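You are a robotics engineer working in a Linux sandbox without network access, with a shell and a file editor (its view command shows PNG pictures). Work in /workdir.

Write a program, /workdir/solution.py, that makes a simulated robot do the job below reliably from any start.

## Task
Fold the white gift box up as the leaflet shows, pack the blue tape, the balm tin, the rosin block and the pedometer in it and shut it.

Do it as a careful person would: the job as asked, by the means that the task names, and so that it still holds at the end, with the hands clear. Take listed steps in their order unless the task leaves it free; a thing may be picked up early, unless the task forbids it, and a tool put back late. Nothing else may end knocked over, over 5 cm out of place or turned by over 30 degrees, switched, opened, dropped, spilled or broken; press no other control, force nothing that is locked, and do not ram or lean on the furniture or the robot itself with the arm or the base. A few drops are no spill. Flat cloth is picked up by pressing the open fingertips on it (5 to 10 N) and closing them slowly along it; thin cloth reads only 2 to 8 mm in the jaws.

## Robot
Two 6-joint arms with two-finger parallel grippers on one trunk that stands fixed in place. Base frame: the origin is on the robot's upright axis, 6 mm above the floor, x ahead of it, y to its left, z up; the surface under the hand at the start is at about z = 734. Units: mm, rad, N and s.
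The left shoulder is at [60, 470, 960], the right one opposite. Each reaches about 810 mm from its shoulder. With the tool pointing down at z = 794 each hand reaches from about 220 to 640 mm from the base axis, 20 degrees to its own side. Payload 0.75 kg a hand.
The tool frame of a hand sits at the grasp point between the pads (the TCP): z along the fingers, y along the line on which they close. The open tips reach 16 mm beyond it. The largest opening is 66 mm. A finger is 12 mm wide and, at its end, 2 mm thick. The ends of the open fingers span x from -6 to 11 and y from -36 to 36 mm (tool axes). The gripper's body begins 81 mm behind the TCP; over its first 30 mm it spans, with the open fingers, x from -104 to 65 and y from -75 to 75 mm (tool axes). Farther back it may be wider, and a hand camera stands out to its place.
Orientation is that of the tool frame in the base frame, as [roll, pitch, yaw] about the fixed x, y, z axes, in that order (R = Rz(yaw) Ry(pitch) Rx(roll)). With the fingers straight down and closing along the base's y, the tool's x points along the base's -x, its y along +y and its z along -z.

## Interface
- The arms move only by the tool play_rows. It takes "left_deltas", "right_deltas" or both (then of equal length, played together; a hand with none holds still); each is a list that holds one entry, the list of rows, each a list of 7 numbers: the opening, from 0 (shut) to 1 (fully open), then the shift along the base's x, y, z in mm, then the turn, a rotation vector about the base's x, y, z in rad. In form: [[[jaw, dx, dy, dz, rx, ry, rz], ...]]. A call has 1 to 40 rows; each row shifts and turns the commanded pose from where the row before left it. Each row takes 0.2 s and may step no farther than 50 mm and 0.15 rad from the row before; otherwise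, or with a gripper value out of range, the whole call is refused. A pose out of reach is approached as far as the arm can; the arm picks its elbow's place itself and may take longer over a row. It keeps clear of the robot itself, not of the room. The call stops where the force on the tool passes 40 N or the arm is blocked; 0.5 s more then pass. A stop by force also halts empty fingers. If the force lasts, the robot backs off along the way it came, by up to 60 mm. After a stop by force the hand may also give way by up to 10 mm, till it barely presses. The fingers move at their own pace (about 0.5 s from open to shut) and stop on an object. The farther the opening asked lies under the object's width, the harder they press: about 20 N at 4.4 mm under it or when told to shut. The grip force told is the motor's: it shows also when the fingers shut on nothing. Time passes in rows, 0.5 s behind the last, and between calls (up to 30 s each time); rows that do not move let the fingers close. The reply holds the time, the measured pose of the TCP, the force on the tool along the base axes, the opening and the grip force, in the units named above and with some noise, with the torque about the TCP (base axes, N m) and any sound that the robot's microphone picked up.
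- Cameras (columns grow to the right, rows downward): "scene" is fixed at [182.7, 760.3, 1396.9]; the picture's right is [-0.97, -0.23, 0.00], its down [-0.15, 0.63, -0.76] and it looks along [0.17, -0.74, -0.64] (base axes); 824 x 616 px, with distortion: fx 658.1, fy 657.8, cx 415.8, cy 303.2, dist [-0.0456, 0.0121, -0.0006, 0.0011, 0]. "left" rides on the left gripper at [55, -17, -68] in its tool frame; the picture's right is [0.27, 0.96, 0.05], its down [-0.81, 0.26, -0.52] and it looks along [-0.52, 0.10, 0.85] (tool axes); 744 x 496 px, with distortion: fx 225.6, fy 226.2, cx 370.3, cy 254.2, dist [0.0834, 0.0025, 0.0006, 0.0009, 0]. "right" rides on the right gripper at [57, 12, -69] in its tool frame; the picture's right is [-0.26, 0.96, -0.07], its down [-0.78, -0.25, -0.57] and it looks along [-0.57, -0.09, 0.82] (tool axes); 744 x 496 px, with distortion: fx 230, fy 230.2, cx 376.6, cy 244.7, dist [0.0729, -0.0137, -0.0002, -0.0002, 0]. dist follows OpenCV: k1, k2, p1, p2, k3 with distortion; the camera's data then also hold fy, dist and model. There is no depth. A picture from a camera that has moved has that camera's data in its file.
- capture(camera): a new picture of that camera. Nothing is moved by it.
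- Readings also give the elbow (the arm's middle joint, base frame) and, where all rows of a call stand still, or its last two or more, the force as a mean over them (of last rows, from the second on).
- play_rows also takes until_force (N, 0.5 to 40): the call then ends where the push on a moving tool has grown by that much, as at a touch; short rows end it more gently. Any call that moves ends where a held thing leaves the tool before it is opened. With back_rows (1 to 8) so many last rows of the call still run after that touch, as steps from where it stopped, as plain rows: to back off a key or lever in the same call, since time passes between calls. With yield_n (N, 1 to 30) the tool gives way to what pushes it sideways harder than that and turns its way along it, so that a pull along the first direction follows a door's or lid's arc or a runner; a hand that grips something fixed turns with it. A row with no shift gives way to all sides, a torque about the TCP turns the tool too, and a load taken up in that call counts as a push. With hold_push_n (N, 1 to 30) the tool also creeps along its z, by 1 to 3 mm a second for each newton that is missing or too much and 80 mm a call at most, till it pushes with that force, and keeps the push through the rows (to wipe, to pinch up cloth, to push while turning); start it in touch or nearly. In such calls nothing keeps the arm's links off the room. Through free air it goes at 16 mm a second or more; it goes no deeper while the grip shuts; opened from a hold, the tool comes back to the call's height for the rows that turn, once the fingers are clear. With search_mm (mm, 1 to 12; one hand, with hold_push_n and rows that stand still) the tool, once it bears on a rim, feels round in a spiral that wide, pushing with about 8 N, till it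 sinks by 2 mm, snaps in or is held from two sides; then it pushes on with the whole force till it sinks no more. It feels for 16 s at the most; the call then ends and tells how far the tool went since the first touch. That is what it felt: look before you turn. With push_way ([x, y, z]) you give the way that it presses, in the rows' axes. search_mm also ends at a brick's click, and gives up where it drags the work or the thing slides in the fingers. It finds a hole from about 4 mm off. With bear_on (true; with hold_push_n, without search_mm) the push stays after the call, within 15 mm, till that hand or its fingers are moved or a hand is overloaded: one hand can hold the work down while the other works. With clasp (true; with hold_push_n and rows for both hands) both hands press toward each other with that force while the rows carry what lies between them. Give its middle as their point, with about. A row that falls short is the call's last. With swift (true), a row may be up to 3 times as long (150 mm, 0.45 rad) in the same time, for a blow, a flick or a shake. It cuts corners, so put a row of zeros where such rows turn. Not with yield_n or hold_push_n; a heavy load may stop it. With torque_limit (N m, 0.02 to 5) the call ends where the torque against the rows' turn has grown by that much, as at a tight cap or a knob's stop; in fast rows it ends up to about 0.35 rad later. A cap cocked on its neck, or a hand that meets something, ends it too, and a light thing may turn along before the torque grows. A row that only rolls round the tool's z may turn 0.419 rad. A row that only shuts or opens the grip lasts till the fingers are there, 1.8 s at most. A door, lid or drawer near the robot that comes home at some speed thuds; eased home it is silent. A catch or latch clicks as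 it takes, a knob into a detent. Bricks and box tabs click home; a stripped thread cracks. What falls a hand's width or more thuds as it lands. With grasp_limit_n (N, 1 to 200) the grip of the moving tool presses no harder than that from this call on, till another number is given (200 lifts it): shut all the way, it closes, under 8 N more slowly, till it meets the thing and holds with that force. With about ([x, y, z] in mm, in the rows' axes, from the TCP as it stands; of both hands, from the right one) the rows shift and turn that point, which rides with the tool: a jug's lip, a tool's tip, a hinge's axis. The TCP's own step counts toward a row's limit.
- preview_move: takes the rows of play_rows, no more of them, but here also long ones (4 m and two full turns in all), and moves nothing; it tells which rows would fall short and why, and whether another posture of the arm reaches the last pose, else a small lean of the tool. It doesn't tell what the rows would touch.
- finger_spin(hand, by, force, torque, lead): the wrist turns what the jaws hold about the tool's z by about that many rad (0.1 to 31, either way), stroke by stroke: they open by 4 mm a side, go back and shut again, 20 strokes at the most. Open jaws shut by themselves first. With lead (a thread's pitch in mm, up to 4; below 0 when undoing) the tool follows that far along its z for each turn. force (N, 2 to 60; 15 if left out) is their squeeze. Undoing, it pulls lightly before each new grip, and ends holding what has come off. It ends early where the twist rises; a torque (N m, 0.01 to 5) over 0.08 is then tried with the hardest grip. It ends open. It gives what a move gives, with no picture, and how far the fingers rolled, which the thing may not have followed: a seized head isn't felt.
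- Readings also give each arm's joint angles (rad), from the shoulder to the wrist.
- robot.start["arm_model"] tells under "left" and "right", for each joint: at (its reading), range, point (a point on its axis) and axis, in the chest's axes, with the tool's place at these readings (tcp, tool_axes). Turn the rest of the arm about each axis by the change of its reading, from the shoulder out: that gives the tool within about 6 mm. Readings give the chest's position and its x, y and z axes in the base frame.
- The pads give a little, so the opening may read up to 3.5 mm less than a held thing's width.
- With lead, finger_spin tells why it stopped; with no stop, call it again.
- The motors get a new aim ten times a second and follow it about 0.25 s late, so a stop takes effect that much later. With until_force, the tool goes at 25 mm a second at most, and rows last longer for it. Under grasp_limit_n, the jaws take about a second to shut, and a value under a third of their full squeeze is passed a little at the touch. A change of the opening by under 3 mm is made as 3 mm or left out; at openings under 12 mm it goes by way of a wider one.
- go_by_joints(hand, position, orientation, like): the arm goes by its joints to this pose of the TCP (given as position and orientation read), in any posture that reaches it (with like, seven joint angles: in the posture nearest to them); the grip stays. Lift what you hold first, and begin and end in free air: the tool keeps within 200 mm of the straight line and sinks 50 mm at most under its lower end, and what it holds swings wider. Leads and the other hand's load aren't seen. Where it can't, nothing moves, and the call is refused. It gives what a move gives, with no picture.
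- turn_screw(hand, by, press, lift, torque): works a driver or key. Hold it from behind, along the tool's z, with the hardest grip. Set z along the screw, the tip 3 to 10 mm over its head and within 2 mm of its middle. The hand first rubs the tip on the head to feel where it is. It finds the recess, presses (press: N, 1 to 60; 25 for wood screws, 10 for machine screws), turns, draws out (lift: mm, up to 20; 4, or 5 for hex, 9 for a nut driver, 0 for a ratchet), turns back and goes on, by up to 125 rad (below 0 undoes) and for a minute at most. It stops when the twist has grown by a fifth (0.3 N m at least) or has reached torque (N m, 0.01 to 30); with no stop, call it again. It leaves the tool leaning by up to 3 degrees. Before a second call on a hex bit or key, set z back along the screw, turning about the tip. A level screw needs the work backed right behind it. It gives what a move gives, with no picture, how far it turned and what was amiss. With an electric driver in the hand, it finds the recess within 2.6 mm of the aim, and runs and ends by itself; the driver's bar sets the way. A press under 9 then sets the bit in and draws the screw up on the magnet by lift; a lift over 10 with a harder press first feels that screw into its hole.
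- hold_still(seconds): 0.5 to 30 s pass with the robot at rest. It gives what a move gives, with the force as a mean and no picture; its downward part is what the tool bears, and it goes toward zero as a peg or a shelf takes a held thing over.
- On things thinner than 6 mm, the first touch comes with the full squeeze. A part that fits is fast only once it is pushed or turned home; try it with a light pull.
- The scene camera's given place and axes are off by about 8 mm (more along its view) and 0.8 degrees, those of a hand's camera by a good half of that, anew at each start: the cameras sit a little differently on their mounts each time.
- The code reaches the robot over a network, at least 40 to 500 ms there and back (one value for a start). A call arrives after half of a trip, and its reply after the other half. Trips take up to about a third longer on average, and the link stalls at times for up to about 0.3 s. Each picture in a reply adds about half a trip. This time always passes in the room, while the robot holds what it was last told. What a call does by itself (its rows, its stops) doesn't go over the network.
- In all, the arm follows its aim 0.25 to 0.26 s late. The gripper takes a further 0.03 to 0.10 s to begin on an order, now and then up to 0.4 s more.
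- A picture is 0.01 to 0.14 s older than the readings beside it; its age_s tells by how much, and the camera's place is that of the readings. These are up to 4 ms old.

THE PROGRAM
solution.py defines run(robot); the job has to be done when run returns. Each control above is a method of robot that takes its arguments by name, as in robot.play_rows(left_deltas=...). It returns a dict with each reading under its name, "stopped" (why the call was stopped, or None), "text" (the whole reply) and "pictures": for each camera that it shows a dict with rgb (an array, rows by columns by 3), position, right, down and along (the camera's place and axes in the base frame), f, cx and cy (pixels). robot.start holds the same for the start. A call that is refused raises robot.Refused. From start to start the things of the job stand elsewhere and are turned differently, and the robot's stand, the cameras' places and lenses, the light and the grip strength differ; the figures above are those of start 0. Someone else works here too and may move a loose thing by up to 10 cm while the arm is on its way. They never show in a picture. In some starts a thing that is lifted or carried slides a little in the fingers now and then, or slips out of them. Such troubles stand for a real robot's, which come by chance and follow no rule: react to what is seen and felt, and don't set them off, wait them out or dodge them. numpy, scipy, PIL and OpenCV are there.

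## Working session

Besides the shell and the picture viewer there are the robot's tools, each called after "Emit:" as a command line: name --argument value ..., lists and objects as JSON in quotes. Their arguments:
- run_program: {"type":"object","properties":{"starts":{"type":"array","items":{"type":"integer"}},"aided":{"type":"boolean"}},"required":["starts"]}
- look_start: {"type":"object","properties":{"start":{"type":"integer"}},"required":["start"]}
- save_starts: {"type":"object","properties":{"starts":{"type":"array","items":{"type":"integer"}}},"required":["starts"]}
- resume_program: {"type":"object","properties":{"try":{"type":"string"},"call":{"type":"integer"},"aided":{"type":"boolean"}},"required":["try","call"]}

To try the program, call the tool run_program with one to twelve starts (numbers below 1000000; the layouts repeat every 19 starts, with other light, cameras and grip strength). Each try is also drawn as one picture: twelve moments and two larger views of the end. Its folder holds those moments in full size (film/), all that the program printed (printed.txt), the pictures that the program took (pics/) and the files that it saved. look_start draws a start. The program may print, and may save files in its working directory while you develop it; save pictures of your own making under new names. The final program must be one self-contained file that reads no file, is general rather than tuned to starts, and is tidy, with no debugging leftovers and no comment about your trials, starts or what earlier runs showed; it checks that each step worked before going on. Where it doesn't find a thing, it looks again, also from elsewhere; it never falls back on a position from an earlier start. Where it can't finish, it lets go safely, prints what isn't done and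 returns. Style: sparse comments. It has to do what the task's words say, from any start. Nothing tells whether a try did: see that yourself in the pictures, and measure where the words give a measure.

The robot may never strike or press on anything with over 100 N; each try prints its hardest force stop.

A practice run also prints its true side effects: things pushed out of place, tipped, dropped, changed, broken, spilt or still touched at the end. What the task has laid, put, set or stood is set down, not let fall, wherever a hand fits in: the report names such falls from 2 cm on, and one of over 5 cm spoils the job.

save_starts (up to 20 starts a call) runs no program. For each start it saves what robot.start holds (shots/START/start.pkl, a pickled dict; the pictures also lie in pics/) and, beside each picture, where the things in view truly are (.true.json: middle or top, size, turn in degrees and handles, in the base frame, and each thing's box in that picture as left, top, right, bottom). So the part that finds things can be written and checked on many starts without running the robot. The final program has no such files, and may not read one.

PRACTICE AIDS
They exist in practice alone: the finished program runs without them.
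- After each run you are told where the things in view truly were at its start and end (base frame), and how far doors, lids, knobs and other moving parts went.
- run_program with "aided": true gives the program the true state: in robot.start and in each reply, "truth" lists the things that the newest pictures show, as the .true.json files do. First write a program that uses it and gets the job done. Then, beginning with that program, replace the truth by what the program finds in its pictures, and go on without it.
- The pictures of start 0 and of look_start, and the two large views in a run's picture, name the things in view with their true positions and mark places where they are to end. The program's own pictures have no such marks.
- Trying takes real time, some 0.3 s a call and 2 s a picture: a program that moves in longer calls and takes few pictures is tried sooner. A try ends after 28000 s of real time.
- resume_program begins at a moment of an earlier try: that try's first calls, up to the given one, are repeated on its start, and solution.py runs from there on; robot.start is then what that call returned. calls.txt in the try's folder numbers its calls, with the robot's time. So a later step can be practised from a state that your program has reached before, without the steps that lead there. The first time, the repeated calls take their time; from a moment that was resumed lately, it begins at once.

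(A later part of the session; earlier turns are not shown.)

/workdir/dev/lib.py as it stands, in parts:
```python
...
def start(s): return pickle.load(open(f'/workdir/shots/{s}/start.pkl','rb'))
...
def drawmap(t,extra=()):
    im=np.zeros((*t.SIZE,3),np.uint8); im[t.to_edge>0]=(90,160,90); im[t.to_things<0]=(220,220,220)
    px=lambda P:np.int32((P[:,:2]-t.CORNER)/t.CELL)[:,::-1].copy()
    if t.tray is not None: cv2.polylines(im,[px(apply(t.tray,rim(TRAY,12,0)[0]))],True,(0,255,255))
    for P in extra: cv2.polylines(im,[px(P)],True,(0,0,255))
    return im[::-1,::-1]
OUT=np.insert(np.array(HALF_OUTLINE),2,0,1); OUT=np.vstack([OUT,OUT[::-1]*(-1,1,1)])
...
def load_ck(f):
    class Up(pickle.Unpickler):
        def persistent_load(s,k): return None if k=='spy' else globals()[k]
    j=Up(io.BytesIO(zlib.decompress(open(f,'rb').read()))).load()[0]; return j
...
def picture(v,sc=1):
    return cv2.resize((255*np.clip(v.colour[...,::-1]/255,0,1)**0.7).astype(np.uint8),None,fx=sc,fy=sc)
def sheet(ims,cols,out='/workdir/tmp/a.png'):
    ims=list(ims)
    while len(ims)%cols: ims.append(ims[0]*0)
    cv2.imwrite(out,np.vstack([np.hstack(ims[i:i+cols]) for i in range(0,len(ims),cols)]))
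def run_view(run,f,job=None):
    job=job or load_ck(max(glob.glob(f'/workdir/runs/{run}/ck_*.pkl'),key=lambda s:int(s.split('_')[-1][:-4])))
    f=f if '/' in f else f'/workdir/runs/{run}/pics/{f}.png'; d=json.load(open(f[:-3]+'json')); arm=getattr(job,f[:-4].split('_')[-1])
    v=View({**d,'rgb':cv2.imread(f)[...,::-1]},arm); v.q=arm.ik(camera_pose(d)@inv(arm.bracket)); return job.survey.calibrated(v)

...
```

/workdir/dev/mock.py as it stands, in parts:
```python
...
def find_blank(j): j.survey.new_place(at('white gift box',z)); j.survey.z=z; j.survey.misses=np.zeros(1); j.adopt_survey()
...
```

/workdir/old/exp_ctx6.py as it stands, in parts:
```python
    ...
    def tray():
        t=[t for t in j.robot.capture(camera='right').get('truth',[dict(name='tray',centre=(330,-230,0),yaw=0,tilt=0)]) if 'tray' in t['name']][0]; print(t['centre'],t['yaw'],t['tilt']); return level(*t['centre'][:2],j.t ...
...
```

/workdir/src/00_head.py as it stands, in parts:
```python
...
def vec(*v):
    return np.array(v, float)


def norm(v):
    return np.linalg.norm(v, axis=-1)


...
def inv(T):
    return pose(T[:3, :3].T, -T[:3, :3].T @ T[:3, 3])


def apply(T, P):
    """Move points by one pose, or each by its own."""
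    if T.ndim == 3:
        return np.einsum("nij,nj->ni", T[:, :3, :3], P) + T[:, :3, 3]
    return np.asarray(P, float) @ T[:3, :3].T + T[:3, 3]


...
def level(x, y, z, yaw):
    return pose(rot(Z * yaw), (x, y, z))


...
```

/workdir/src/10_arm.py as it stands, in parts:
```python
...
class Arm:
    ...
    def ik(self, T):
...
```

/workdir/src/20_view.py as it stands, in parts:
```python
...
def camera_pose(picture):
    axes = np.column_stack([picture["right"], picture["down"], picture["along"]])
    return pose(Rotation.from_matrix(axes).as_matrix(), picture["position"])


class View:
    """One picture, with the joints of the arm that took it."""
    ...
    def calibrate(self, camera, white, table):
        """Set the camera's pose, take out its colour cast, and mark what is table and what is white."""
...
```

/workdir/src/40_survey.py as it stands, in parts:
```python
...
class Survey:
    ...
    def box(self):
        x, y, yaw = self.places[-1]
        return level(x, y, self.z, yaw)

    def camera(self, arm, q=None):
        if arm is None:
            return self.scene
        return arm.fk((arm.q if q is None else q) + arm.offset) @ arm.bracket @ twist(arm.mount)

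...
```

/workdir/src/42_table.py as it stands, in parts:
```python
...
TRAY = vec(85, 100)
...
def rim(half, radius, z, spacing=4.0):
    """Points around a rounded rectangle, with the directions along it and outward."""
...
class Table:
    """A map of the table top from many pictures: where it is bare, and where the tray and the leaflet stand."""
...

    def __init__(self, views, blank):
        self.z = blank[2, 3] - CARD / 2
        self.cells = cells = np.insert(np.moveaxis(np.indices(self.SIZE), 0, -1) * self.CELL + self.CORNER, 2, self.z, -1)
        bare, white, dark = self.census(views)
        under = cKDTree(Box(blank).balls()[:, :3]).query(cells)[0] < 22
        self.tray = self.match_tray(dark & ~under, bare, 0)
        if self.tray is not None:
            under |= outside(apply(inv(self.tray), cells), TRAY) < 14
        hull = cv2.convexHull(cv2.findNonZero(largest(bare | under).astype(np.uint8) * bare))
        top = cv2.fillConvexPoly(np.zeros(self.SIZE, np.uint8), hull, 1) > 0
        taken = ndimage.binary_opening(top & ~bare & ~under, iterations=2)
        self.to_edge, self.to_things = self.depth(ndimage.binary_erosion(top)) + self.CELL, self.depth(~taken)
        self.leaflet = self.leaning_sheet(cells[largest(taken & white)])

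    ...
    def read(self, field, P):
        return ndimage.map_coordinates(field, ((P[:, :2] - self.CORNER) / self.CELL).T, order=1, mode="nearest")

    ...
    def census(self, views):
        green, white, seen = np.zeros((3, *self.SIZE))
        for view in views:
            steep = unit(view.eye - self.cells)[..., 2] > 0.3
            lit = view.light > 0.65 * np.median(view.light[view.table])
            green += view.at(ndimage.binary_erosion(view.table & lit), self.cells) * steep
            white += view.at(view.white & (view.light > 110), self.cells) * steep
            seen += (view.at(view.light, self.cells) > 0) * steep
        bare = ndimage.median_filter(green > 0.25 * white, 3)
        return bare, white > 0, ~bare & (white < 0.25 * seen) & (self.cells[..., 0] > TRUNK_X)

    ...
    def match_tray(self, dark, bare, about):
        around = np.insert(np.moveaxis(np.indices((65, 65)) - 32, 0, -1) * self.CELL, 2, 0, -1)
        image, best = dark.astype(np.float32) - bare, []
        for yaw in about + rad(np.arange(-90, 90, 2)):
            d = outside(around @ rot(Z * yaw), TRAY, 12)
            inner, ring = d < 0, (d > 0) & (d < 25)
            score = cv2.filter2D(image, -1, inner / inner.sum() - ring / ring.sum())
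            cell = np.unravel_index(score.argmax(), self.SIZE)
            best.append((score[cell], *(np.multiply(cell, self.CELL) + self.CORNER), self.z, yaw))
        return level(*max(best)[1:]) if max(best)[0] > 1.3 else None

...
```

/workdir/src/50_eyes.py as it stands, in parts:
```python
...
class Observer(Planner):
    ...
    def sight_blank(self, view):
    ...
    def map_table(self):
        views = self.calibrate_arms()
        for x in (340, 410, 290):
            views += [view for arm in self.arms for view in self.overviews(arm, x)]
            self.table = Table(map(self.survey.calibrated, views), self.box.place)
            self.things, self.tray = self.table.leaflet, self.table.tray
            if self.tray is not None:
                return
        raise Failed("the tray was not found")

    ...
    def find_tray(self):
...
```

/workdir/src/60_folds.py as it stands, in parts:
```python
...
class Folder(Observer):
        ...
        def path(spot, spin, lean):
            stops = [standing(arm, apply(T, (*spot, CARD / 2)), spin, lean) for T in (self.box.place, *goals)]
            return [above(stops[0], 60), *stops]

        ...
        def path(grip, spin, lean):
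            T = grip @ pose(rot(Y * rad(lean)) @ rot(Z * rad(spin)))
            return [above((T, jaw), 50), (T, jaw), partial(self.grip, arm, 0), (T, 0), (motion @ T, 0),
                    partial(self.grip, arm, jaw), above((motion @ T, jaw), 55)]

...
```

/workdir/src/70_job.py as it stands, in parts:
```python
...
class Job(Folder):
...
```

```bash
cd /workdir && grep -l census tmp/*.py dev/*.py; head -30 runs/070_start21/log.txt; ls runs/070_start21/pics | head -50 | tr '\n' ' '; cat tmp/s6.py 2>/dev/null | head -30
```

```text
#0 ######## find_blank
#1 ######## map_table
#35 ===== touch cost 0.00 | l j1 0.30 room 89 [0,0,0,(0,0)]
#48 calibrated left True 1.8 14 [-32.8   8.   -6.8  65.3  -5.  -24.5] [ 2.8 -3.4  1.1] z 732.9 rms 0.60 [[425.5  98.5  -0.1]]
#48 ===== touch cost 0.00 | r j1 0.24 room 89 [0,-160,0,(0,0)]
#61 calibrated right True 2.1 14 [  8.1  10.  -13.2 -40.   46.3 -68.1] [ 4.5 -0.4  2.4] z 732.8 rms 0.60 [[425.5  98.4  -0.1]]
#69 ######## make_room
#69 >> [382,100,8 c3.7]
#69 7s
#69 >> [382,100,8 c3.7]
#69 7s
#73 gauge [-4.4 -2.2] -0.8
#73 see (425,98,-5)  | err [ 1.5 -1. ] 0.1  q 535 0 606
#73 ===== holds cost 0.00 | l j2 0.30 room 89 [(0,280),0,(0,0)] | r j1 0.24 room 89 [(0,-160),0,(0,0)] | apart 261
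#75   glance (426,98,-5)  | err [ 1.  -1.1] 0.1  q 297 0 343
#76         l(-1,280,11.8)e(-1,0,0)w0F(0,-1,-0)6
#77         l(-0,281,1.0)e(-0,1,-1)w0F(-1,-1,-8)16
#78         l(-0,281,1.0)e(-0,1,-1)w0F(-1,-1,-8)16
#79         l(-0,281,1.0)e(-0,1,-1)w0F(-1,-1,-8)17 r(1,-159,14.3)e(1,1,3)w0F(0,1,-2)6
#80         l(-0,281,1.0)e(-0,1,-1)w0F(-1,-1,-8)17 r(1,-159,11.9)e(1,1,0)w0F(-0,1,-1)5
#81         l(-0,280,1.0)e(-0,0,-1)w0F(-0,-1,-8)18 r(1,-159,1.1)e(1,1,-0)w0F(-2,-2,-7)15
#82         l(-121,272,1.7)e(-5,1,0)w0F(-1,-2,-15)14 r(-17,-156,1.5)e(-2,-2,-0)w0F(-3,1,-9)15
#83         l(-116,272,1.8)e(-0,1,0)w0F(0,-3,-2)7 r(-17,-156,1.5)e(-2,-2,-0)w0F(-3,1,-9)14
#84         l(-116,272,62.4)e(-0,2,1)w0F(-0,-4,-2)10 r(-17,-156,1.5)e(-2,-2,-0)w0F(-3,1,-9)14
#86         r(-13,-152,5.6)e(1,2,4)w0F(1,0,-3)3
#87         r(-14,-156,57.9)e(0,-2,-4)w0F(-2,0,3)9
#92 see (389,103,2)  | err [ 1.6 -1.2] 0.0  q 546 0 590
#92 ===== holds cost 0.00 | l j4 0.37 room 89 [(0,220),0,(0,0)] | r j1 0.21 room 89 [(-40,-110),0,(0,0)] | apart 155
#94   glance (389,103,2)  | err [ 1.  -1.4] 0.0  q 296 0 332
#95         l(-0,221,11.0)e(-0,1,-1)w0F(-1,-1,1)8
000_left.json 000_left.png 000_right.json 000_right.png 000_scene.json 000_scene.png 001_scene.json 001_scene.png 007_left.json 007_left.png 011_left.json 011_left.png 014_left.json 014_left.png 018_left.json 018_left.png 021_left.json 021_left.png 025_right.json 025_right.png 029_right.json 029_right.png 032_right.json 032_right.png 035_right.json 035_right.png 037_right.json 037_right.png 040_right.json 040_right.png 044_left.json 044_left.png 047_left.json 047_left.png 081_left.json 081_left.png 084_left.json 084_left.png 086_right.json 086_right.png 089_right.json 089_right.png 093_left.json 093_left.png 094_right.json 094_right.png 097_right.json 097_right.png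 115_left.json 115_left.png exec(open('/workdir/dev/lib.py').read().replace("open(f).read() for","open(f).read().replace('        return level(*max(best)[1:]) if max','        print(max(best)); return level(*max(best)[1:]) if max') for"))
import sys
for run in sys.argv[1:]:
    class R: start=start(int(run.split('start')[1])%19)
    j=Job(R); vs=[]
    for f in sorted(glob.glob(f'/workdir/runs/{run}/pics/*.png'))[3:21]:
        d=json.load(open(f[:-3]+'json')); arm=getattr(j,f[:-4].split('_')[-1],None)
        if arm: arm.q=arm.ik(camera_pose(d)@inv(arm.bracket))
        v=View({**d,'rgb':cv2.imread(f)[...,::-1]},arm)
        if not j.box: j.picture=lambda *a:v; j.find_blank()
        elif len(vs)<13: j.sight_blank(v)
        if arm: vs.append(v)
    t=Table(map(j.survey.calibrated,vs),j.box.place); sheet([drawmap(t)],1)
```

```bash
cd /workdir && cat >> dev/lib.py <<'E'

def map_views(run):
    """views used for the table map, rebuilt from the run's pictures (cached)"""
    f=f'/workdir/runs/{run}/mapviews.pkl'
    if not os.path.exists(f):
        class R: start=start(int(run.split('start')[1])%19)
        R.start={**R.start,'pictures':{c:{**json.load(open(f'/workdir/runs/{run}/pics/000_{c}.json'))} for c in ('left','right','scene')}}
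        j=Job(R); ck=load_ck(min(glob.glob(f'/workdir/runs/{run}/ck_*.pkl'),key=lambda s:int(s.split('_')[-1][:-4]))); vs=[]
        for a,b in zip(j.arms,ck.arms): a.bracket=b.bracket; a.shoulder=b.shoulder
        for p in sorted(glob.glob(f'/workdir/runs/{run}/pics/*.png'))[3:21]:
            d=json.load(open(p[:-3]+'json')); arm=getattr(j,p[:-4].split('_')[-1],None)
            if arm: arm.q=arm.ik(camera_pose(d)@inv(arm.bracket))
            v=View({**d,'rgb':cv2.imread(p)[...,::-1]},arm); v.file=p
            if not j.box: j.picture=lambda *a:v; j.find_blank()
            elif len(vs)<13: j.sight_blank(v)
            if arm: vs.append(v)
        out=[]
        for v in vs:
            pairs=np.array(j.survey.colours[v.arm]); out.append((v.file,(j.survey.camera(v.arm,v.q),*np.median(pairs/pairs[...,1:2],axis=0))))
        pickle.dump((j.box.place,out),open(f,'wb'))
    B,out=pickle.load(open(f,'rb')); vs=[]
    for p,cal in out:
        v=View({**json.load(open(p[:-3]+'json')),'rgb':cv2.imread(p)[...,::-1]}); v.calibrate(*cal); v.file=p; vs.append(v)
    return B,vs
E
cat > tmp/s12.py <<'E'
exec(open('/workdir/dev/lib.py').read())
import sys
ims=[]
for run in sys.argv[1:]:
    B,vs=map_views(run); t=Table(vs,B); bare,white,dark=t.census(vs)
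    im=np.zeros((*t.SIZE,3),np.uint8); im[bare]=(90,160,90); im[dark]=(200,60,60); im[white&~bare&~dark]=(220,220,220)
    print(run,t.tray is not None and t.tray[:2,3]); ims+=[im[::-1,::-1],drawmap(t,[apply(B,OUT)])]
sheet([cv2.resize(i,None,fx=1.5,fy=1.5,interpolation=0) for i in ims],2)
E
time python3 tmp/s12.py 070_start21 070_start23 070_start34
```

```text
070_start21 [ 435. -235.]
070_start23 [365. 795.]
070_start34 [ 475. -100.]
real	0m14.823s
user	0m14.473s
sys	0m0.455s
```

View /workdir/tmp/a.png

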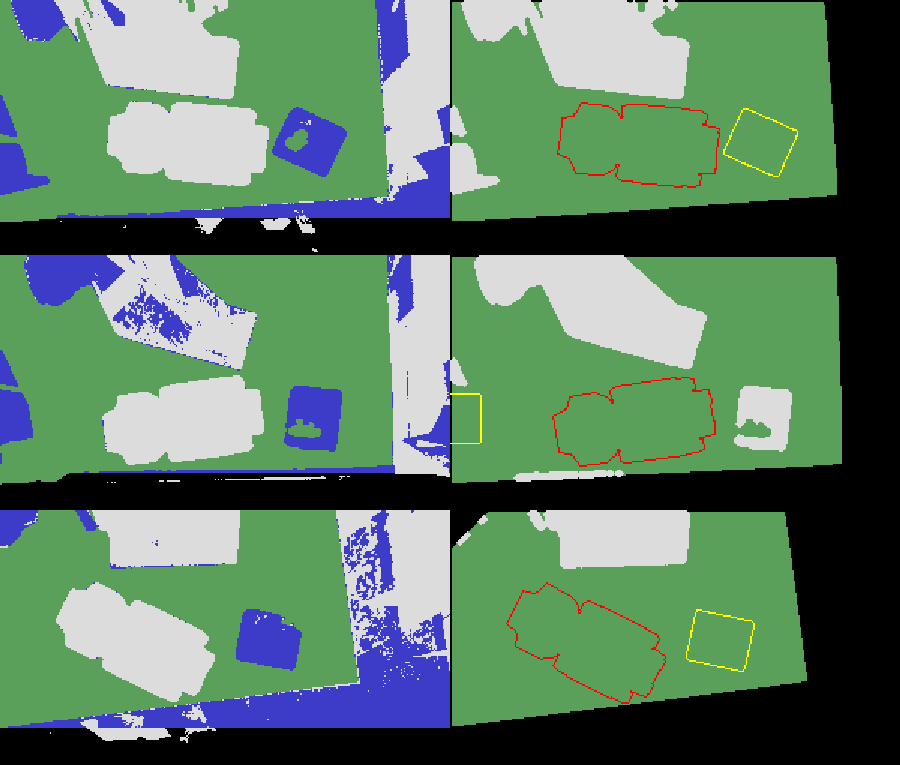

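```bash
cd /workdir && grep -n -v '^#[0-9]*  *[lr](' runs/070_start34/log.txt | tail -42 | cut -c1-220; ls runs/070_start34/pics | grep png | tail -8
```

```text
441:#698   glance (393,5,19) Ls=90 Rs=89 Lf=90 Rf=90 Lb=86 Rb=88 F=90 T=79 I=100 B=40 lid=10 Lw=82 Rw=89 flap=-18 | err [4.7 1.4] 0.4 I-3 q 212 121 240
453:#717 see (390,1,19) Ls=90 Rs=90 Lf=90 Rf=90 Lb=86 Rb=88 F=90 T=79 I=100 B=26 lid=11 Rw=89 flap=70 | err [3.4 2.9] 0.4 I-3 Lw+80 q 502 342 547
454:#717 ######## pack
455:#719     rosin block 421,-203,-70 419,-204,753,110,0
456:#719     balm tin 482,-288,0 479,-289,753,24,0
457:#719     blue tape 376,-288,0 372,-288,753,143,0
458:#719     pedometer 497,-204,21 494,-205,752,21,0
459:#724 see (390,1,19) Ls=90 Rs=90 Lf=90 Rf=90 Lb=86 Rb=88 F=90 T=79 I=100 B=26 lid=11 Rw=89 flap=70 | err [3.4 2.8] 0.5 I-3 Lw+80 q 482 338 541
460:#726     rosin block 420,-203,-70 419,-204,753,110,0
461:#726     balm tin 481,-288,0 479,-289,753,24,0
462:#726     blue tape 375,-289,0 372,-288,753,143,0
463:#726     pedometer 496,-204,21 494,-205,752,21,0
464:#726 ===== transfers cost 0.10 | r j1 0.15 room 73 [90,25,180]
465:#728     rosin block 422,-203,-70 419,-204,753,110,0
475:#740     rosin block False 414,49,752,-71,0
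476:#742     rosin block 415,49,-71 414,49,752,-71,0
477:#747 see (390,1,19) Ls=90 Rs=90 Lf=90 Rf=90 Lb=86 Rb=88 F=90 T=79 I=100 B=26 lid=11 Rw=89 flap=70 | err [3.7 2.9] 0.5 I-3 Lw+80 q 501 335 550
478:#749     balm tin 481,-288,0 479,-289,753,24,0
479:#749     blue tape 375,-289,-0 372,-288,753,143,0
480:#749     pedometer 496,-204,21 494,-205,752,21,0
481:#749 ===== transfers cost 0.03 | r j1 0.26 room 74 [20,-15,0]
482:#751     balm tin 481,-288,-0 479,-289,753,24,0
492:#763     balm tin 350,27,0 349,28,752,23,0
493:#768 see (389,1,18) Ls=90 Rs=90 Lf=90 Rf=90 Lb=85 Rb=88 F=90 T=79 I=100 B=24 lid=11 Rw=89 flap=70 | err [3.5 3. ] 0.5 I-3 Lw+80 q 503 339 546
494:#770     blue tape 376,-289,0 372,-288,753,143,0
495:#770     pedometer 496,-204,21 494,-205,752,21,0
496:#770 ===== transfers cost 0.03 | r j4 0.22 room 78 [0,-15,0]
497:#772     blue tape 376,-288,-0 372,-288,753,143,0
509:#786     blue tape 438,-19,0 436,-19,752,162,0
510:#791 see (390,-1,18) Ls=90 Rs=90 Lf=90 Rf=90 Lb=84 Rb=88 F=90 T=79 I=100 B=24 lid=11 Rw=89 flap=70 | err [3.9 2.9] 0.5 I-3 Lw+80 q 489 337 543
511:#793     pedometer 496,-204,21 494,-205,752,21,0
512:#793 ===== transfers cost 0.00 | r j1 0.29 room 96 [90,0,0]
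513:#795     pedometer 497,-204,21 494,-205,752,21,0
522:#806     pedometer 370,-41,-72 369,-41,751,-73,0
523:#806 ######## return_tray
524:#811 see (390,-1,18) Ls=90 Rs=90 Lf=90 Rf=90 Lb=84 Rb=88 F=90 T=79 I=100 B=24 lid=11 Rw=89 flap=70 | err [4.1 2.9] 0.5 I-3 Lw+80 q 500 339 559
525:#811 >> [394,132,18 c0.1]
526:#811 0s
527:#811 ===== pinches cost 0.22 | r j1 0.10 room 90 [0,-20]
528:#813   glance (390,-1,18) Ls=90 Rs=89 Lf=90 Rf=90 Lb=84 Rb=87 F=90 T=79 I=100 B=24 lid=12 Lw=81 Rw=90 flap=70 | err [3.8 3.4] 0.2 I-3 q 55 16 64
535:#825 see (391,129,18) Ls=90 Rs=90 Lf=90 Rf=90 Lb=84 Rb=87 F=90 T=79 I=100 B=24 lid=10 Rw=89 flap=70 | err [3.4 2.7] 0.4 I-3 Lw+80 q 561 334 611
536:#833 >> FAIL #833 return_tray:1940>move_tray:1776>find_tray:1306 Failed('the tray was not found')
865_right.png
875_left.png
876_right.png
877_scene.png
879_right.png
881_right.png
883_right.png
885_right.png
```

```bash
cd /workdir && cat > tmp/s13.py <<'E'
exec(open('/workdir/dev/lib.py').read().replace("open(f).read() for","open(f).read().replace('        return level(*max(best)[1:]) if max','        print(max(best)); return level(*max(best)[1:]) if max') for"))
import sys
run=sys.argv[1]; j=load_ck(max(glob.glob(f'/workdir/runs/{run}/ck_*.pkl'),key=lambda s:int(s.split('_')[-1][:-4]))); t=j.table
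ims=[];vs=[]
for n in sys.argv[2:]:
    v=run_view(run,n+'_right',j); vs.append(v); t.find_tray(vs,j.tray); bare,white,dark=t.census(vs)
    im=np.zeros((*t.SIZE,3),np.uint8); im[bare]=(90,160,90); im[dark]=(200,60,60); im[white&~bare&~dark]=(220,220,220)
    ims+=[cv2.resize(picture(v),(450,300)),cv2.resize(im[::-1,::-1],(450,300))]
sheet(ims,2)
E
python3 tmp/s13.py 070_start34 879 881 883
```

```text
(np.float32(1.1668985), np.float64(445.0), np.float64(-240.0), np.float64(739.6352943392727), np.float64(-0.17453292519943295))
(np.float32(1.0037318), np.float64(440.0), np.float64(-245.0), np.float64(739.6352943392727), np.float64(-0.17453292519943295))
(np.float32(0.89322907), np.float64(440.0), np.float64(-245.0), np.float64(739.6352943392727), np.float64(-0.17453292519943295))
```

View /workdir/tmp/a.png

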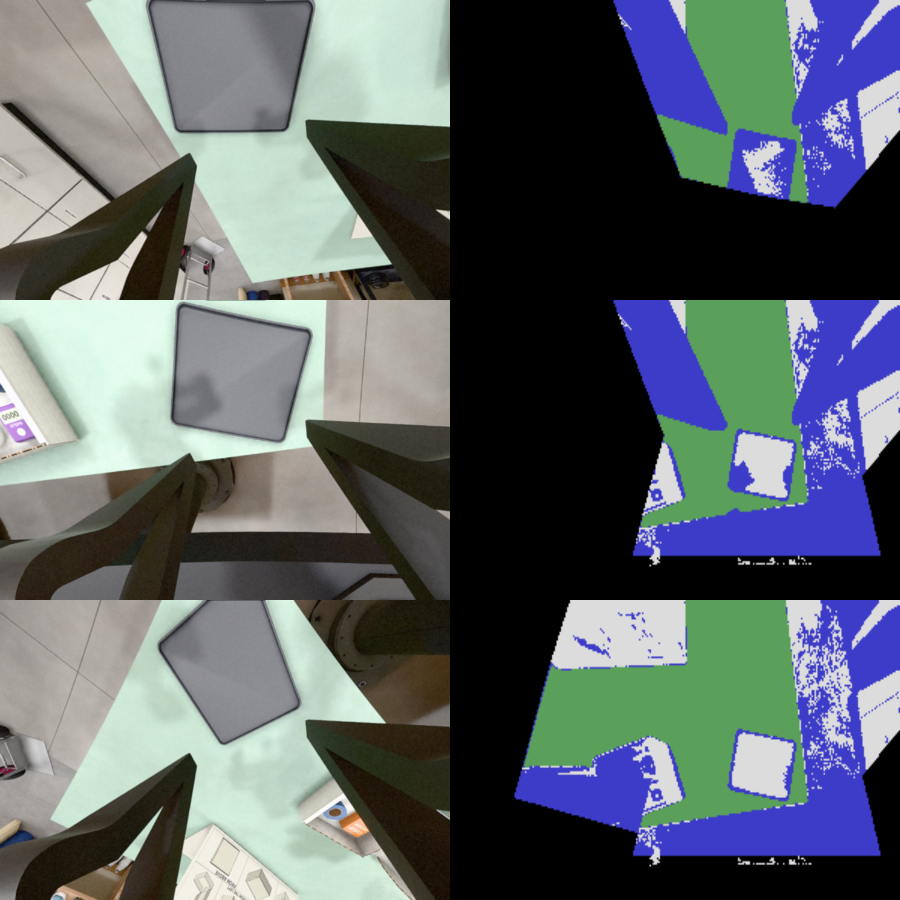

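```bash
cd /workdir && cat dev/p | head -30; dev/p <<'E'
sub('src/42_table.py','view.white & (view.light > 110), self.cells','view.white & lit, self.cells',
'def __init__(self, views, blank):','def __init__(self, views, blank, shoulder):',
'self.match_tray(dark & ~under, bare, 0)','self.match_tray(dark & ~under & (norm(cells - shoulder) < 850), bare, 0)')
sub('src/50_eyes.py','self.box.place)\n            self.things','self.box.place, self.right.shoulder)\n            self.things')
E
cat > tmp/s12.py <<'E'
exec(open('/workdir/dev/lib.py').read().replace("open(f).read() for","open(f).read().replace('        return level(*max(best)[1:]) if max','        print(np.round(max(best),2).tolist(),end=\" \"); return level(*max(best)[1:]) if max') for"))
import sys
ims=[]
for run in sys.argv[1:]:
    B,vs=map_views(run); t=Table(vs,B,vec(60,-470,960)); bare,white,dark=t.census(vs)
    im=np.zeros((*t.SIZE,3),np.uint8); im[bare]=(90,160,90); im[dark]=(200,60,60); im[white&~bare&~dark]=(220,220,220)
    px=lambda P:np.int32((P[:,:2]-t.CORNER)/t.CELL)[:,::-1].copy()
    if t.tray is not None: cv2.polylines(im,[px(apply(t.tray,rim(TRAY,12,0)[0]))],True,(0,255,255))
    for u in px(t.leaflet): cv2.circle(im,tuple(map(int,u)),0,(0,0,255))
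    print(run,len(t.leaflet)); ims+=[im[::-1,::-1]]
sheet(ims,4)
E
time python3 tmp/s12.py $(cd runs; ls -d 070_* 068_*)
```

```text
#!/usr/bin/env bash
cd /workdir/dev && (echo "from ed import *"; cat) | python3 -
[1.4, 270.0, -335.0, 736.48, -0.84] 068_start20 426
[1.78, 410.0, -240.0, 738.77, -0.42] 068_start22 431
[1.68, 405.0, -40.0, 743.47, 0.7] 068_start24 408
[1.41, 340.0, -275.0, 734.13, -0.21] 068_start25 482
[1.55, 425.0, -225.0, 743.63, 0.21] 068_start27 428
[1.32, 450.0, -140.0, 748.75, 0.7] 068_start29 438
[1.77, 410.0, -260.0, 728.99, -0.59] 068_start30 413
[1.77, 420.0, -155.0, 744.35, -1.05] 068_start31 435
[1.48, 470.0, -270.0, 737.66, -0.14] 068_start32 401Traceback (most recent call last):
  File "/workdir/tmp/s12.py", line 5, in <module>
    B,vs=map_views(run); t=Table(vs,B,vec(60,-470,960)); bare,white,dark=t.census(vs)
         ~~~~~~~~~^^^^^
  File "<string>", line 95, in map_views
  File "<string>", line 1167, in find_blank
  File "<string>", line 1163, in views
  File "<string>", line 1155, in overviews
  File "<string>", line 1068, in goto
  File "<string>", line 298, in swing
  File "<string>", line 286, in play
  File "<string>", line 323, in send
AttributeError: type object 'R' has no attribute 'play_rows'

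real	0m45.406s
user	0m44.741s
sys	0m0.486s
```

View /workdir/tmp/a.png

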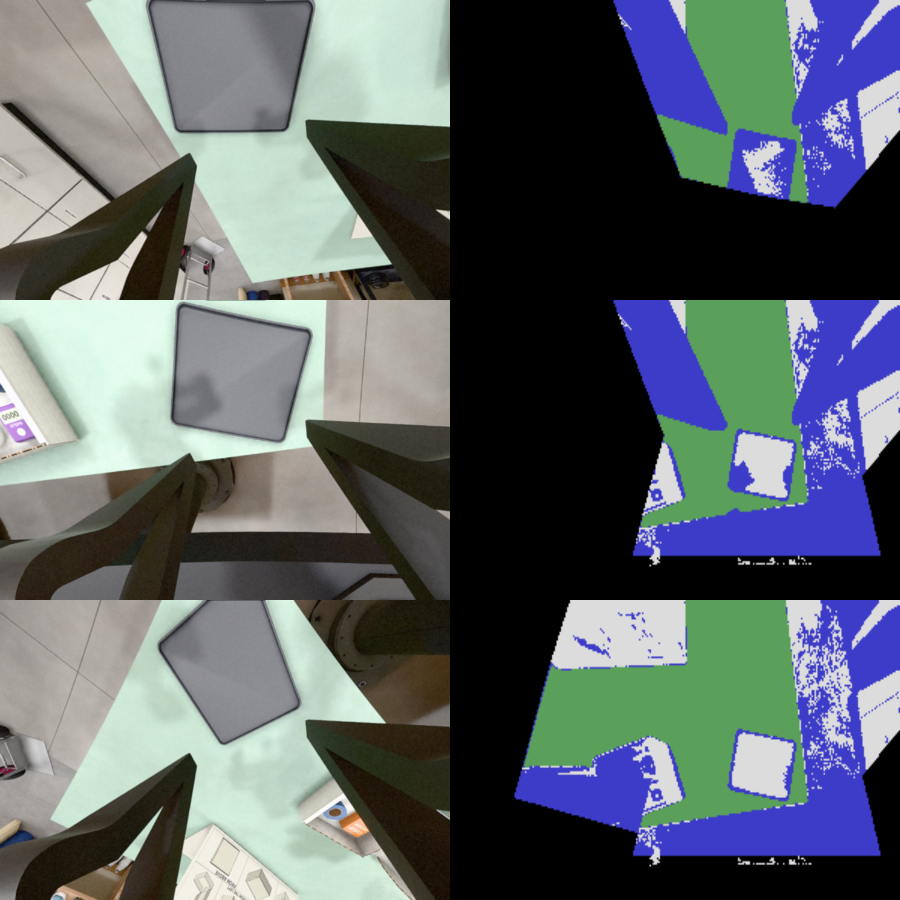

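```bash
cd /workdir && python3 - <<'E'
s=open('dev/lib.py').read()
s=s.replace("            if not j.box: j.picture=lambda *a:v; j.find_blank()\n","            if not j.box:\n                j.picture=lambda *a:v\n                with suppress(AttributeError): j.find_blank()\n                continue\n").replace("[3:21]:\n            d=json","[3:26]:\n            if len(vs)==17: break\n            d=json")
open('dev/lib.py','w').write(s)
E
time python3 tmp/s12.py $(cd runs; ls -d 070_* 068_*)
```

```text
[1.4, 270.0, -335.0, 736.48, -0.84] 068_start20 426
[1.78, 410.0, -240.0, 738.77, -0.42] 068_start22 431
[1.68, 405.0, -40.0, 743.47, 0.7] 068_start24 408
[1.41, 340.0, -275.0, 734.13, -0.21] 068_start25 482
[1.55, 425.0, -225.0, 743.63, 0.21] 068_start27 428
[1.32, 450.0, -140.0, 748.75, 0.7] 068_start29 438
[1.77, 410.0, -260.0, 728.99, -0.59] 068_start30 413
[1.77, 420.0, -155.0, 744.35, -1.05] 068_start31 435
[1.48, 470.0, -270.0, 737.66, -0.14] 068_start32 401
[1.81, 405.0, -230.0, 745.49, 0.0] 068_start33 451
[1.61, 370.0, -355.0, 750.3, -1.33] 068_start35 437
[1.72, 505.0, -225.0, 734.4, -0.49] 068_start37 420
[1.32, 305.0, -255.0, 740.83, -1.57] 070_start19 424
[1.53, 435.0, -235.0, 731.99, -0.42] 070_start21 445
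[1.78, 410.0, -240.0, 739.08, -0.42] 070_start22 430
[1.45, 365.0, -245.0, 740.1, 1.47] 070_start23 459
[1.68, 405.0, -40.0, 743.29, 0.7] 070_start24 408
[1.4, 340.0, -275.0, 734.19, -0.21] 070_start25 483
[1.28, 400.0, -330.0, 746.33, -0.66] 070_start26 435
[1.71, 515.0, -165.0, 746.1, 0.35] 070_start28 418
[1.48, 470.0, -270.0, 737.62, -0.14] 070_start32 400
[1.81, 405.0, -230.0, 745.0, 0.0] 070_start33 445
[1.73, 475.0, -100.0, 739.6, -0.21] 070_start34 413
[1.77, 510.0, -225.0, 733.92, 0.0] 070_start36 437
real	1m16.137s
user	1m15.478s
sys	0m0.463s
```

View /workdir/tmp/a.png

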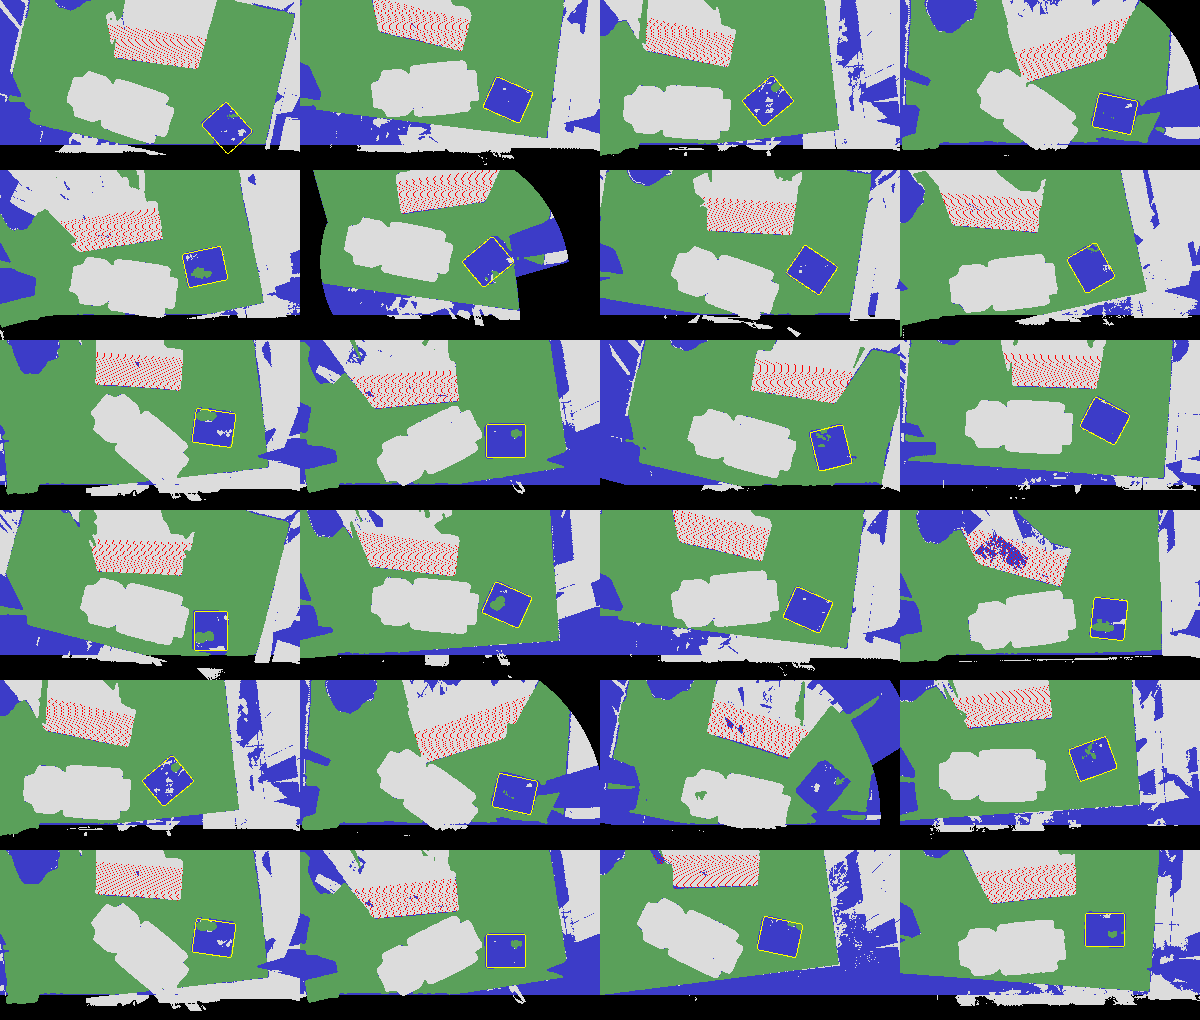

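```bash
cd /workdir && dev/p <<'E'
sub('src/42_table.py','image, best = dark.astype(np.float32) - bare, []','dark, best = dark.astype(np.float32), []',
'score = cv2.filter2D(image, -1, inner / inner.sum() - ring / ring.sum())','score = cv2.filter2D(dark, -1, inner / inner.sum()) + cv2.filter2D(bare - dark, -1, ring / ring.sum())',
'> 1.3 else None','> 1.25 else None')
E
python3 tmp/s12.py $(cd runs; ls -d 070_* 068_*) | awk '{print $1,$2,$3,$5,$6}' | paste - - - ; python3 tmp/s13.py 070_start34 879 881 883; sed -n '/^#62[0-9]/,/^#698/p' runs/070_start34/log.txt | cut -c1-200
```

```text
[1.44, 275.0, -335.0, -0.84] 068_start20	[1.78, 410.0, -240.0, -0.42] 068_start22	[1.74, 405.0, -40.0, 0.73] 068_start24
[1.45, 345.0, -255.0, 1.33] 068_start25	[1.66, 425.0, -225.0, 0.21] 068_start27	[1.41, 440.0, -130.0, -0.87] 068_start29
[1.77, 410.0, -260.0, -0.59] 068_start30	[1.8, 420.0, -155.0, -1.05] 068_start31	[1.62, 470.0, -270.0, -0.14] 068_start32
[1.87, 405.0, -230.0, 0.0] 068_start33	[1.68, 370.0, -355.0, -1.33] 068_start35	[1.72, 505.0, -225.0, -0.49] 068_start37
[1.46, 305.0, -255.0, -1.57] 070_start19	[1.64, 435.0, -235.0, -0.42] 070_start21	[1.78, 410.0, -240.0, -0.42] 070_start22
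[1.59, 365.0, -245.0, 1.47] 070_start23	[1.74, 405.0, -40.0, 0.73] 070_start24	[1.44, 345.0, -255.0, 1.33] 070_start25
[1.39, 400.0, -330.0, -0.66] 070_start26	[1.77, 515.0, -165.0, 0.35] 070_start28	[1.62, 470.0, -270.0, -0.14] 070_start32
[1.87, 405.0, -230.0, 0.0] 070_start33	[1.78, 475.0, -100.0, -0.21] 070_start34	[1.81, 510.0, -225.0, 0.0] 070_start36
(np.float32(1.51104), np.float64(445.0), np.float64(-240.0), np.float64(739.6352943392727), np.float64(-0.17453292519943295))
(np.float32(1.7277973), np.float64(440.0), np.float64(-245.0), np.float64(739.6352943392727), np.float64(-0.13962634015954636))
(np.float32(1.7404237), np.float64(440.0), np.float64(-245.0), np.float64(739.6352943392727), np.float64(-0.13962634015954636))
#624 see (399,13,19) Ls=90 Rs=90 Lf=90 Rf=90 Lb=86 Rb=88 F=90 T=79 I=100 B=41 lid=11 | err [3.5 2.5] 0.3 I-3 Lw+78 q 491 262 516
#624 ===== bend cost 0.04 | l j4 0.23 room 84 [180,33] | r j1 0.18 room 70 [(0,0),-90,(20,-50)] | apart 61
#626   glance (399,13,19) Ls=90 Rs=89 Lf=90 Rf=90 Lb=86 Rb=88 F=90 T=79 I=100 B=40 lid=10 Lw=79 Rw=2 flap=2 | err [3.6 2.7] 0.2 I-3 q 201 122 221
#627         r(4,-3,12.9)e(-0,1,-1)w0F(1,0,-0)4
#628         r(4,-2,3.7)e(-1,2,0)w0F(1,0,-20)20
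#629         r(4,-2,3.7)e(-1,1,0)w0F(1,0,-20)22
#630   glance (398,12,19) Ls=90 Rs=89 Lf=90 Rf=90 Lb=86 Rb=88 F=90 T=79 I=100 B=40 lid=10 Lw=79 flap=2 | err [4.8 2.8] 0.3 I-3 q 173 117 191
#631         l(108,208,138.0)e(0,-0,1)w36F(-0,-1,-1)6 r(3,-1,3.7)e(-1,1,0)w0F(1,0,-20)22
#632         l(104,204,131.6)e(0,-1,0)w36F(-0,0,0)6 r(3,-1,3.7)e(-1,1,0)w0F(2,0,-20)22
#633         l(104,203,131.8)e(-0,-1,0)w2F(0,2,0)6 r(3,-1,3.5)e(-2,1,0)w0F(2,0,-20)22
#634         l(67,185,145.9)e(13,-11,7)w2F(241,16,-74)16 r(2,-1,3.5)e(-2,1,0)w0F(2,0,-20)23
#635         l(53,196,137.0)e(-1,0,-2)w2F(2,-0,1)12 r(2,-2,3.5)e(-2,1,0)w0F(2,0,-20)22
#637         l(75,184,147.1)e(-1,-1,-1)w2F(2,1,0)14 r(3,-2,3.7)e(-2,0,0)w0F(2,1,-21)22
#638         l(76,184,148.1)e(0,-1,-0)w20F(1,-0,-0)8 r(3,-2,3.7)e(-2,0,0)w0F(2,1,-21)22
#639         l(73,191,201.3)e(0,-0,-1)w20F(-0,1,1)8 r(3,-2,3.7)e(-2,0,0)w0F(2,1,-21)22
#641         r(4,-0,62.8)e(-1,2,-1)w0F(2,-1,-0)8
#647 see (394,7,19) Ls=90 Rs=90 Lf=90 Rf=90 Lb=86 Rb=88 F=90 T=79 I=100 B=40 lid=10 Rw=89 flap=-18 | err [3.4 2.7] -0.0 I-3 Lw+80 q 509 275 547
#647 ===== bend cost 0.04 | l j2 0.48 room 53 [0,152] | r j1 0.21 room 70 [(0,0),-90,(20,-50)] | apart 51
#649   glance (394,7,19) Ls=90 Rs=89 Lf=90 Rf=90 Lb=86 Rb=88 F=90 T=79 I=100 B=40 lid=10 Lw=81 Rw=91 flap=-17 | err [3.1 2.5] 0.2 I-3 q 234 130 261
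#650         r(4,-3,12.1)e(-1,0,-1)w0F(0,-1,1)6
#651         r(4,-3,12.3)e(-1,1,-1)w0F(0,-0,1)10
#652         r(4,-4,12.3)e(-0,-0,-1)w0F(-0,0,1)25
#653         r(6,-5,3.5)e(1,-1,0)w0F(-2,1,-18)23
#654         r(5,-5,3.5)e(1,-1,0)w0F(-2,1,-18)24
#655   glance (394,6,19) Ls=90 Rs=89 Lf=90 Rf=90 Lb=86 Rb=88 F=90 T=79 I=100 B=40 lid=10 Lw=82 Rw=90 flap=-18 | err [4.2 2.9] 0.2 I-3 q 217 139 224
#656         l(-82,189,152.1)e(-0,-1,-2)w36F(-0,1,3)7 r(5,-5,3.5)e(1,-2,0)w0F(-2,1,-18)24
#657         l(-82,189,154.1)e(0,-1,0)w36F(-1,0,0)13 r(5,-5,3.5)e(1,-2,0)w0F(-2,0,-18)25
#658         l(-81,189,145.1)e(1,2,-1)w36F(-1,0,1)7 r(5,-5,3.5)e(1,-2,0)w0F(-1,1,-19)25
#659         l(-81,189,143.4)e(1,2,-3)w0F(-1,1,4)4 r(5,-5,3.5)e(1,-2,0)w0F(-1,1,-19)25
#660         l(-86,201,200.6)e(-1,1,1)w36F(2,-1,-2)10 r(5,-5,3.5)e(1,-2,0)w0F(-1,1,-19)24
#660 >> !#660 the fingers shut on nothing!
#660 trial > fold > stroke > perform > pinch
#661         l(-87,201,202.1)e(-0,1,2)w48F(1,-1,-2)13 r(4,-5,3.5)e(0,-2,0)w0F(-1,1,-19)24
#662         l(-88,202,207.6)e(-1,1,0)w48F(2,0,-1)10 r(4,-5,3.5)e(0,-2,0)w0F(-1,1,-19)25
#664         r(8,-4,5.6)e(3,1,2)w0F(-3,-0,0)13
#665         r(9,-4,72.9)e(2,-0,-1)w0F(-1,-1,1)9
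#671 see (394,6,19) Ls=90 Rs=90 Lf=90 Rf=90 Lb=86 Rb=88 F=90 T=79 I=100 B=40 lid=10 Rw=89 flap=-18 | err [3.5 2.7] 0.6 I-3 Lw+80 flap-7 q 488 272 539
#671 ===== bend cost 0.04 | l j2 0.46 room 53 [0,152] | r j1 0.26 room 70 [(0,-30),-90,(20,-50)] | apart 77
#673   glance (394,6,19) Ls=90 Rs=89 Lf=90 Rf=90 Lb=86 Rb=88 F=90 T=79 I=100 B=40 lid=10 Lw=82 Rw=90 flap=-25 | err [3.4 2.7] 0.3 I-3 q 224 139 256
#674         r(3,-34,13.0)e(-1,-0,-0)w0F(0,0,0)6
#675         r(4,-33,3.5)e(-0,1,0)w0F(-1,1,-19)25
#676         r(4,-33,3.5)e(-0,1,0)w0F(-0,1,-19)22
#677   glance (393,5,19) Ls=90 Rs=89 Lf=90 Rf=90 Lb=86 Rb=88 F=90 T=79 I=100 B=40 lid=11 Rw=90 flap=-18 | err [4.  3.2] 0.3 I-3 Lw+80 flap-5 q 240 125 251
#678         l(-82,189,153.4)e(0,1,-1)w36F(1,0,1)6 r(4,-33,3.5)e(-1,1,0)w0F(-0,1,-19)20
#679         l(-80,187,146.3)e(1,1,-0)w36F(-1,0,1)7 r(4,-33,3.5)e(-1,1,0)w0F(-0,1,-19)21
#680         l(-80,187,144.9)e(1,1,-2)w0F(-1,1,3)5 r(4,-33,3.5)e(-1,1,0)w0F(-0,1,-19)21
#681         l(-86,197,200.6)e(-1,-0,0)w36F(2,1,-0)9 r(4,-33,3.5)e(-1,0,0)w0F(-0,1,-19)22
#681 >> !#681 the fingers shut on nothing!
#681 trial > fold > stroke > perform > pinch
#682         l(-86,197,201.6)e(-0,-0,1)w48F(1,-0,-1)11 r(4,-33,3.5)e(-1,0,0)w0F(0,1,-20)21
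#683         l(-87,198,206.7)e(-1,0,0)w48F(2,0,-0)8 r(4,-33,3.5)e(-1,0,0)w0F(0,1,-20)22
#685         r(6,-31,6.7)e(2,2,3)w0F(-0,-1,-2)17
#686         r(6,-30,74.9)e(0,0,1)w0F(-0,-0,-1)7
#692 see (393,5,19) Ls=90 Rs=90 Lf=90 Rf=90 Lb=86 Rb=88 F=90 T=79 I=100 B=39 lid=10 Rw=89 flap=-18 | err [3.7 3.1] 0.4 I-3 Lw+80 q 500 268 538
#692 ===== bend cost 0.65 | l j4 0.04 room 88 [180,105] | r j1 0.27 room 70 [(0,-30),-90,(20,-50)] | apart 26
#694   glance (393,5,19) Ls=90 Rs=89 Lf=90 Rf=90 Lb=86 Rb=88 F=90 T=79 I=100 B=40 lid=10 Lw=81 Rw=90 flap=-20 | err [3.5 2.8] 0.2 I-3 q 225 139 258
#695         r(3,-34,13.0)e(-1,0,-0)w0F(1,-1,0)6
#696         r(4,-35,3.4)e(-1,-2,0)w0F(-0,1,-19)22
#697         r(4,-35,3.4)e(-1,-2,0)w0F(-0,1,-19)22
#698   glance (393,5,19) Ls=90 Rs=89 Lf=90 Rf=90 Lb=86 Rb=88 F=90 T=79 I=100 B=40 lid=10 Lw=82 Rw=89 flap=-18 | err [4.7 1.4] 0.4 I-3 q 212 121 240
```

```bash
cd /workdir && cat dev/trv.py dev/trk.py tmp/s1.py; python3 dev/trv.py 2 070_start34:624; python3 tmp/s1.py 070_start34:624 "left wing"; grep -n 'see\|=====' runs/070_start22/log.txt | sed -n '/bend/,$p' | head -8 | cut -c1-200
```

```text
exec(open('/workdir/dev/lib.py').read().replace("exec(''.join(open(f).read() for","exec(''.join(open(f).read().replace('found &= shows & (best > 1)','found &= shows & (best > 1); view.dbg=getattr(view,\"dbg\",{}); view.dbg[cut]=(uv,shows,found,at); view.mask=mask') for"))
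import sys
ims=[]
for run in sys.argv[2:]:
    run,*only=run.split(':'); tab=load_ck(glob.glob(f'/workdir/runs/{run}/ck_*')[0]).table
    for r in records(run):
        if str(r['n']) not in only: continue
        vs=rviews(r); T=Tracker(vs,tab,r['prior'],r['names']); e=T.search() if r['kind']=='see' else T.follow(); print(r['n'],e and show(e),'| true',r['true'] and show(r['true']),*T.q)
        for v in vs:
            im=picture(v)
            for cut,(uv,shows,found,at) in v.dbg.items():
                for p,f,a in zip(uv[shows],found[shows],at[shows]): cv2.circle(im,np.int32(p.round()),1,((0,0,255),(255,0,255))[cut] if not f or abs(a)>1.5 else ((255,0,0),(0,200,0))[cut],-1)
            ims.append(im[:400,50:700])
sheet(ims,int(sys.argv[1]))
exec(open('/workdir/dev/lib.py').read())
import sys,time
kind=sys.argv[1]; tol=float(sys.argv[2]); E=[]
for run in sys.argv[3:]:
    run,*only=run.split(':'); tab=load_ck(glob.glob(f'/workdir/runs/{run}/ck_*')[0]).table
    for r in records(run):
        if r['kind']!=kind or (only and str(r['n']) not in only): continue
        vs=rviews(r); t0=time.process_time(); T=Tracker(vs,tab,r['prior'],r['names']); e=T.search() if kind=='see' else T.follow(); t0=time.process_time()-t0; tb=r['true'] or r['est']
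        if not e or not tb: print(run,r['n'],'LOST',getattr(T,'q','')); continue
        d=np.r_[apply(inv(tb.place),e.place[:3,3])[:2],deg(heading(e.place)-heading(tb.place))]; E.append(np.r_[d,t0])
        a=' '.join(f'{s}{tb.angles[n]:.0f}{e.angles[n]-tb.angles[n]:+.0f}' for n,s in SHORT.items() if abs(e.angles[n]-tb.angles[n])>tol*2 and s not in 'TI' and kind=='see')
        if a or abs(d*(1,1,3)).max()>tol or only: print(run[9:],r['n'],d,a,*getattr(T,'q',''))
        if only:
            for v in vs:
                im=picture(v,1.5); wire(im,v,tb,(0,0,255),1.5); wire(im,v,e,(255,0,0),1.5); globals().setdefault('ims',[]).append(im[:500,150:966])
print(len(E),'mean',np.mean(E,0),'sd',np.std(E,0))
if 'ims' in globals(): sheet(ims,2)
exec(open('/workdir/dev/lib.py').read())
import sys
run,n=sys.argv[1].split(':'); name={v:k for k,v in SHORT.items()}[sys.argv[2]]
tab=load_ck(glob.glob(f'/workdir/runs/{run}/ck_*')[0]).table
r=[r for r in records(run) if r['n']==int(n)][0]; vs=rviews(r); T=Tracker(vs,tab,r['prior'],r['names']); e=T.search()
print('prior',show(r['prior']),'\nest',show(e),'\ntrue',r['true'] and show(r['true']))
ts=range(-12,112,6); print(np.array(ts))
for v in vs:
    a=[];b=[]
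    for t in ts:
        fr=edge_frames(e.folded(**{name:t})); mask,_,brown=render(v,fr); uv=v.pixels(apply(fr[brown],EDGES[0][brown])); uv=uv[np.unique(np.round(uv/2)@(1,1j),return_index=True)[1]]
        a.append((v.card*mask).sum()); b.append(15*np.nansum(sample(v.lines,uv)))
    print(np.int32(a-max(a))); print(np.int32(b-max(b)))
sheet([x for v in vs for x in (picture(v),np.uint8(np.dstack([v.card*100+120,v.card*100+120,np.maximum(v.card*100+120,v.lines*255)*0+255*v.lines])))],2)
624 Ls=90 Rs=90 Lf=90 Rf=90 Lb=86 Rb=88 F=90 T=82 I=97 B=41 lid=10 Lw=79 Rw=2 flap=2 | true Ls=90 Rs=90 Lf=90 Rf=90 Lb=86 Rb=88 F=90 T=79 I=100 B=41 lid=11 491 262 516
310:#520 ===== bend cost 0.03 | l j4 0.31 room 79 [180,28] | r j1 0.18 room 71 [(0,0),45,(20,0)] | apart 49
328:#546 see (420,16,27) Ls=90 Rs=89 Lf=90 Rf=90 Lb=87 Rb=88 F=90 T=80 I=99 B=40 lid=11 Rw=88 | err [2.6 0.8] 0.6 Lw-3 flap-6 q 330 237 351
329:#546 ===== bend cost 0.15 | l j2 0.19 room 24 [0,147] | r j1 0.22 room 71 [(0,0),45,(20,0)] | apart 38
345:#570 see (414,9,27) Ls=90 Rs=89 Lf=90 Rf=90 Lb=87 Rb=88 F=90 T=80 I=99 B=40 lid=9 Lw=89 Rw=88 flap=-18 | err [2.9 1.2] 0.3 flap+114 q 304 288 321
351:#577 see (414,9,27) Ls=90 Rs=89 Lf=90 Rf=90 Lb=87 Rb=88 F=90 T=80 I=99 B=40 lid=9 Lw=89 Rw=88 flap=-18 | err [2.6 1.2] 0.3 flap+114 q 324 284 348
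356:#579 ===== transfers cost 0.18 | r j1 0.18 room 49 [270,35,180]
368:#598 see (414,9,27) Ls=90 Rs=89 Lf=90 Rf=90 Lb=87 Rb=88 F=90 T=80 I=99 B=41 lid=9 Lw=89 Rw=88 flap=-18 | err [2.7 1.1] 0.4 flap+114 q 336 279 368
372:#600 ===== transfers cost 0.03 | r j4 0.21 room 78 [0,-15,0]Traceback (most recent call last):
  File "/workdir/tmp/s1.py", line 3, in <module>
    run,n=sys.argv[1].split(':'); name={v:k for k,v in SHORT.items()}[sys.argv[2]]
                                       ~~~~~~~~~~~~~~~~~~~~~~~~~~~~~~^^^^^^^^^^^^^
KeyError: 'left wing'
```

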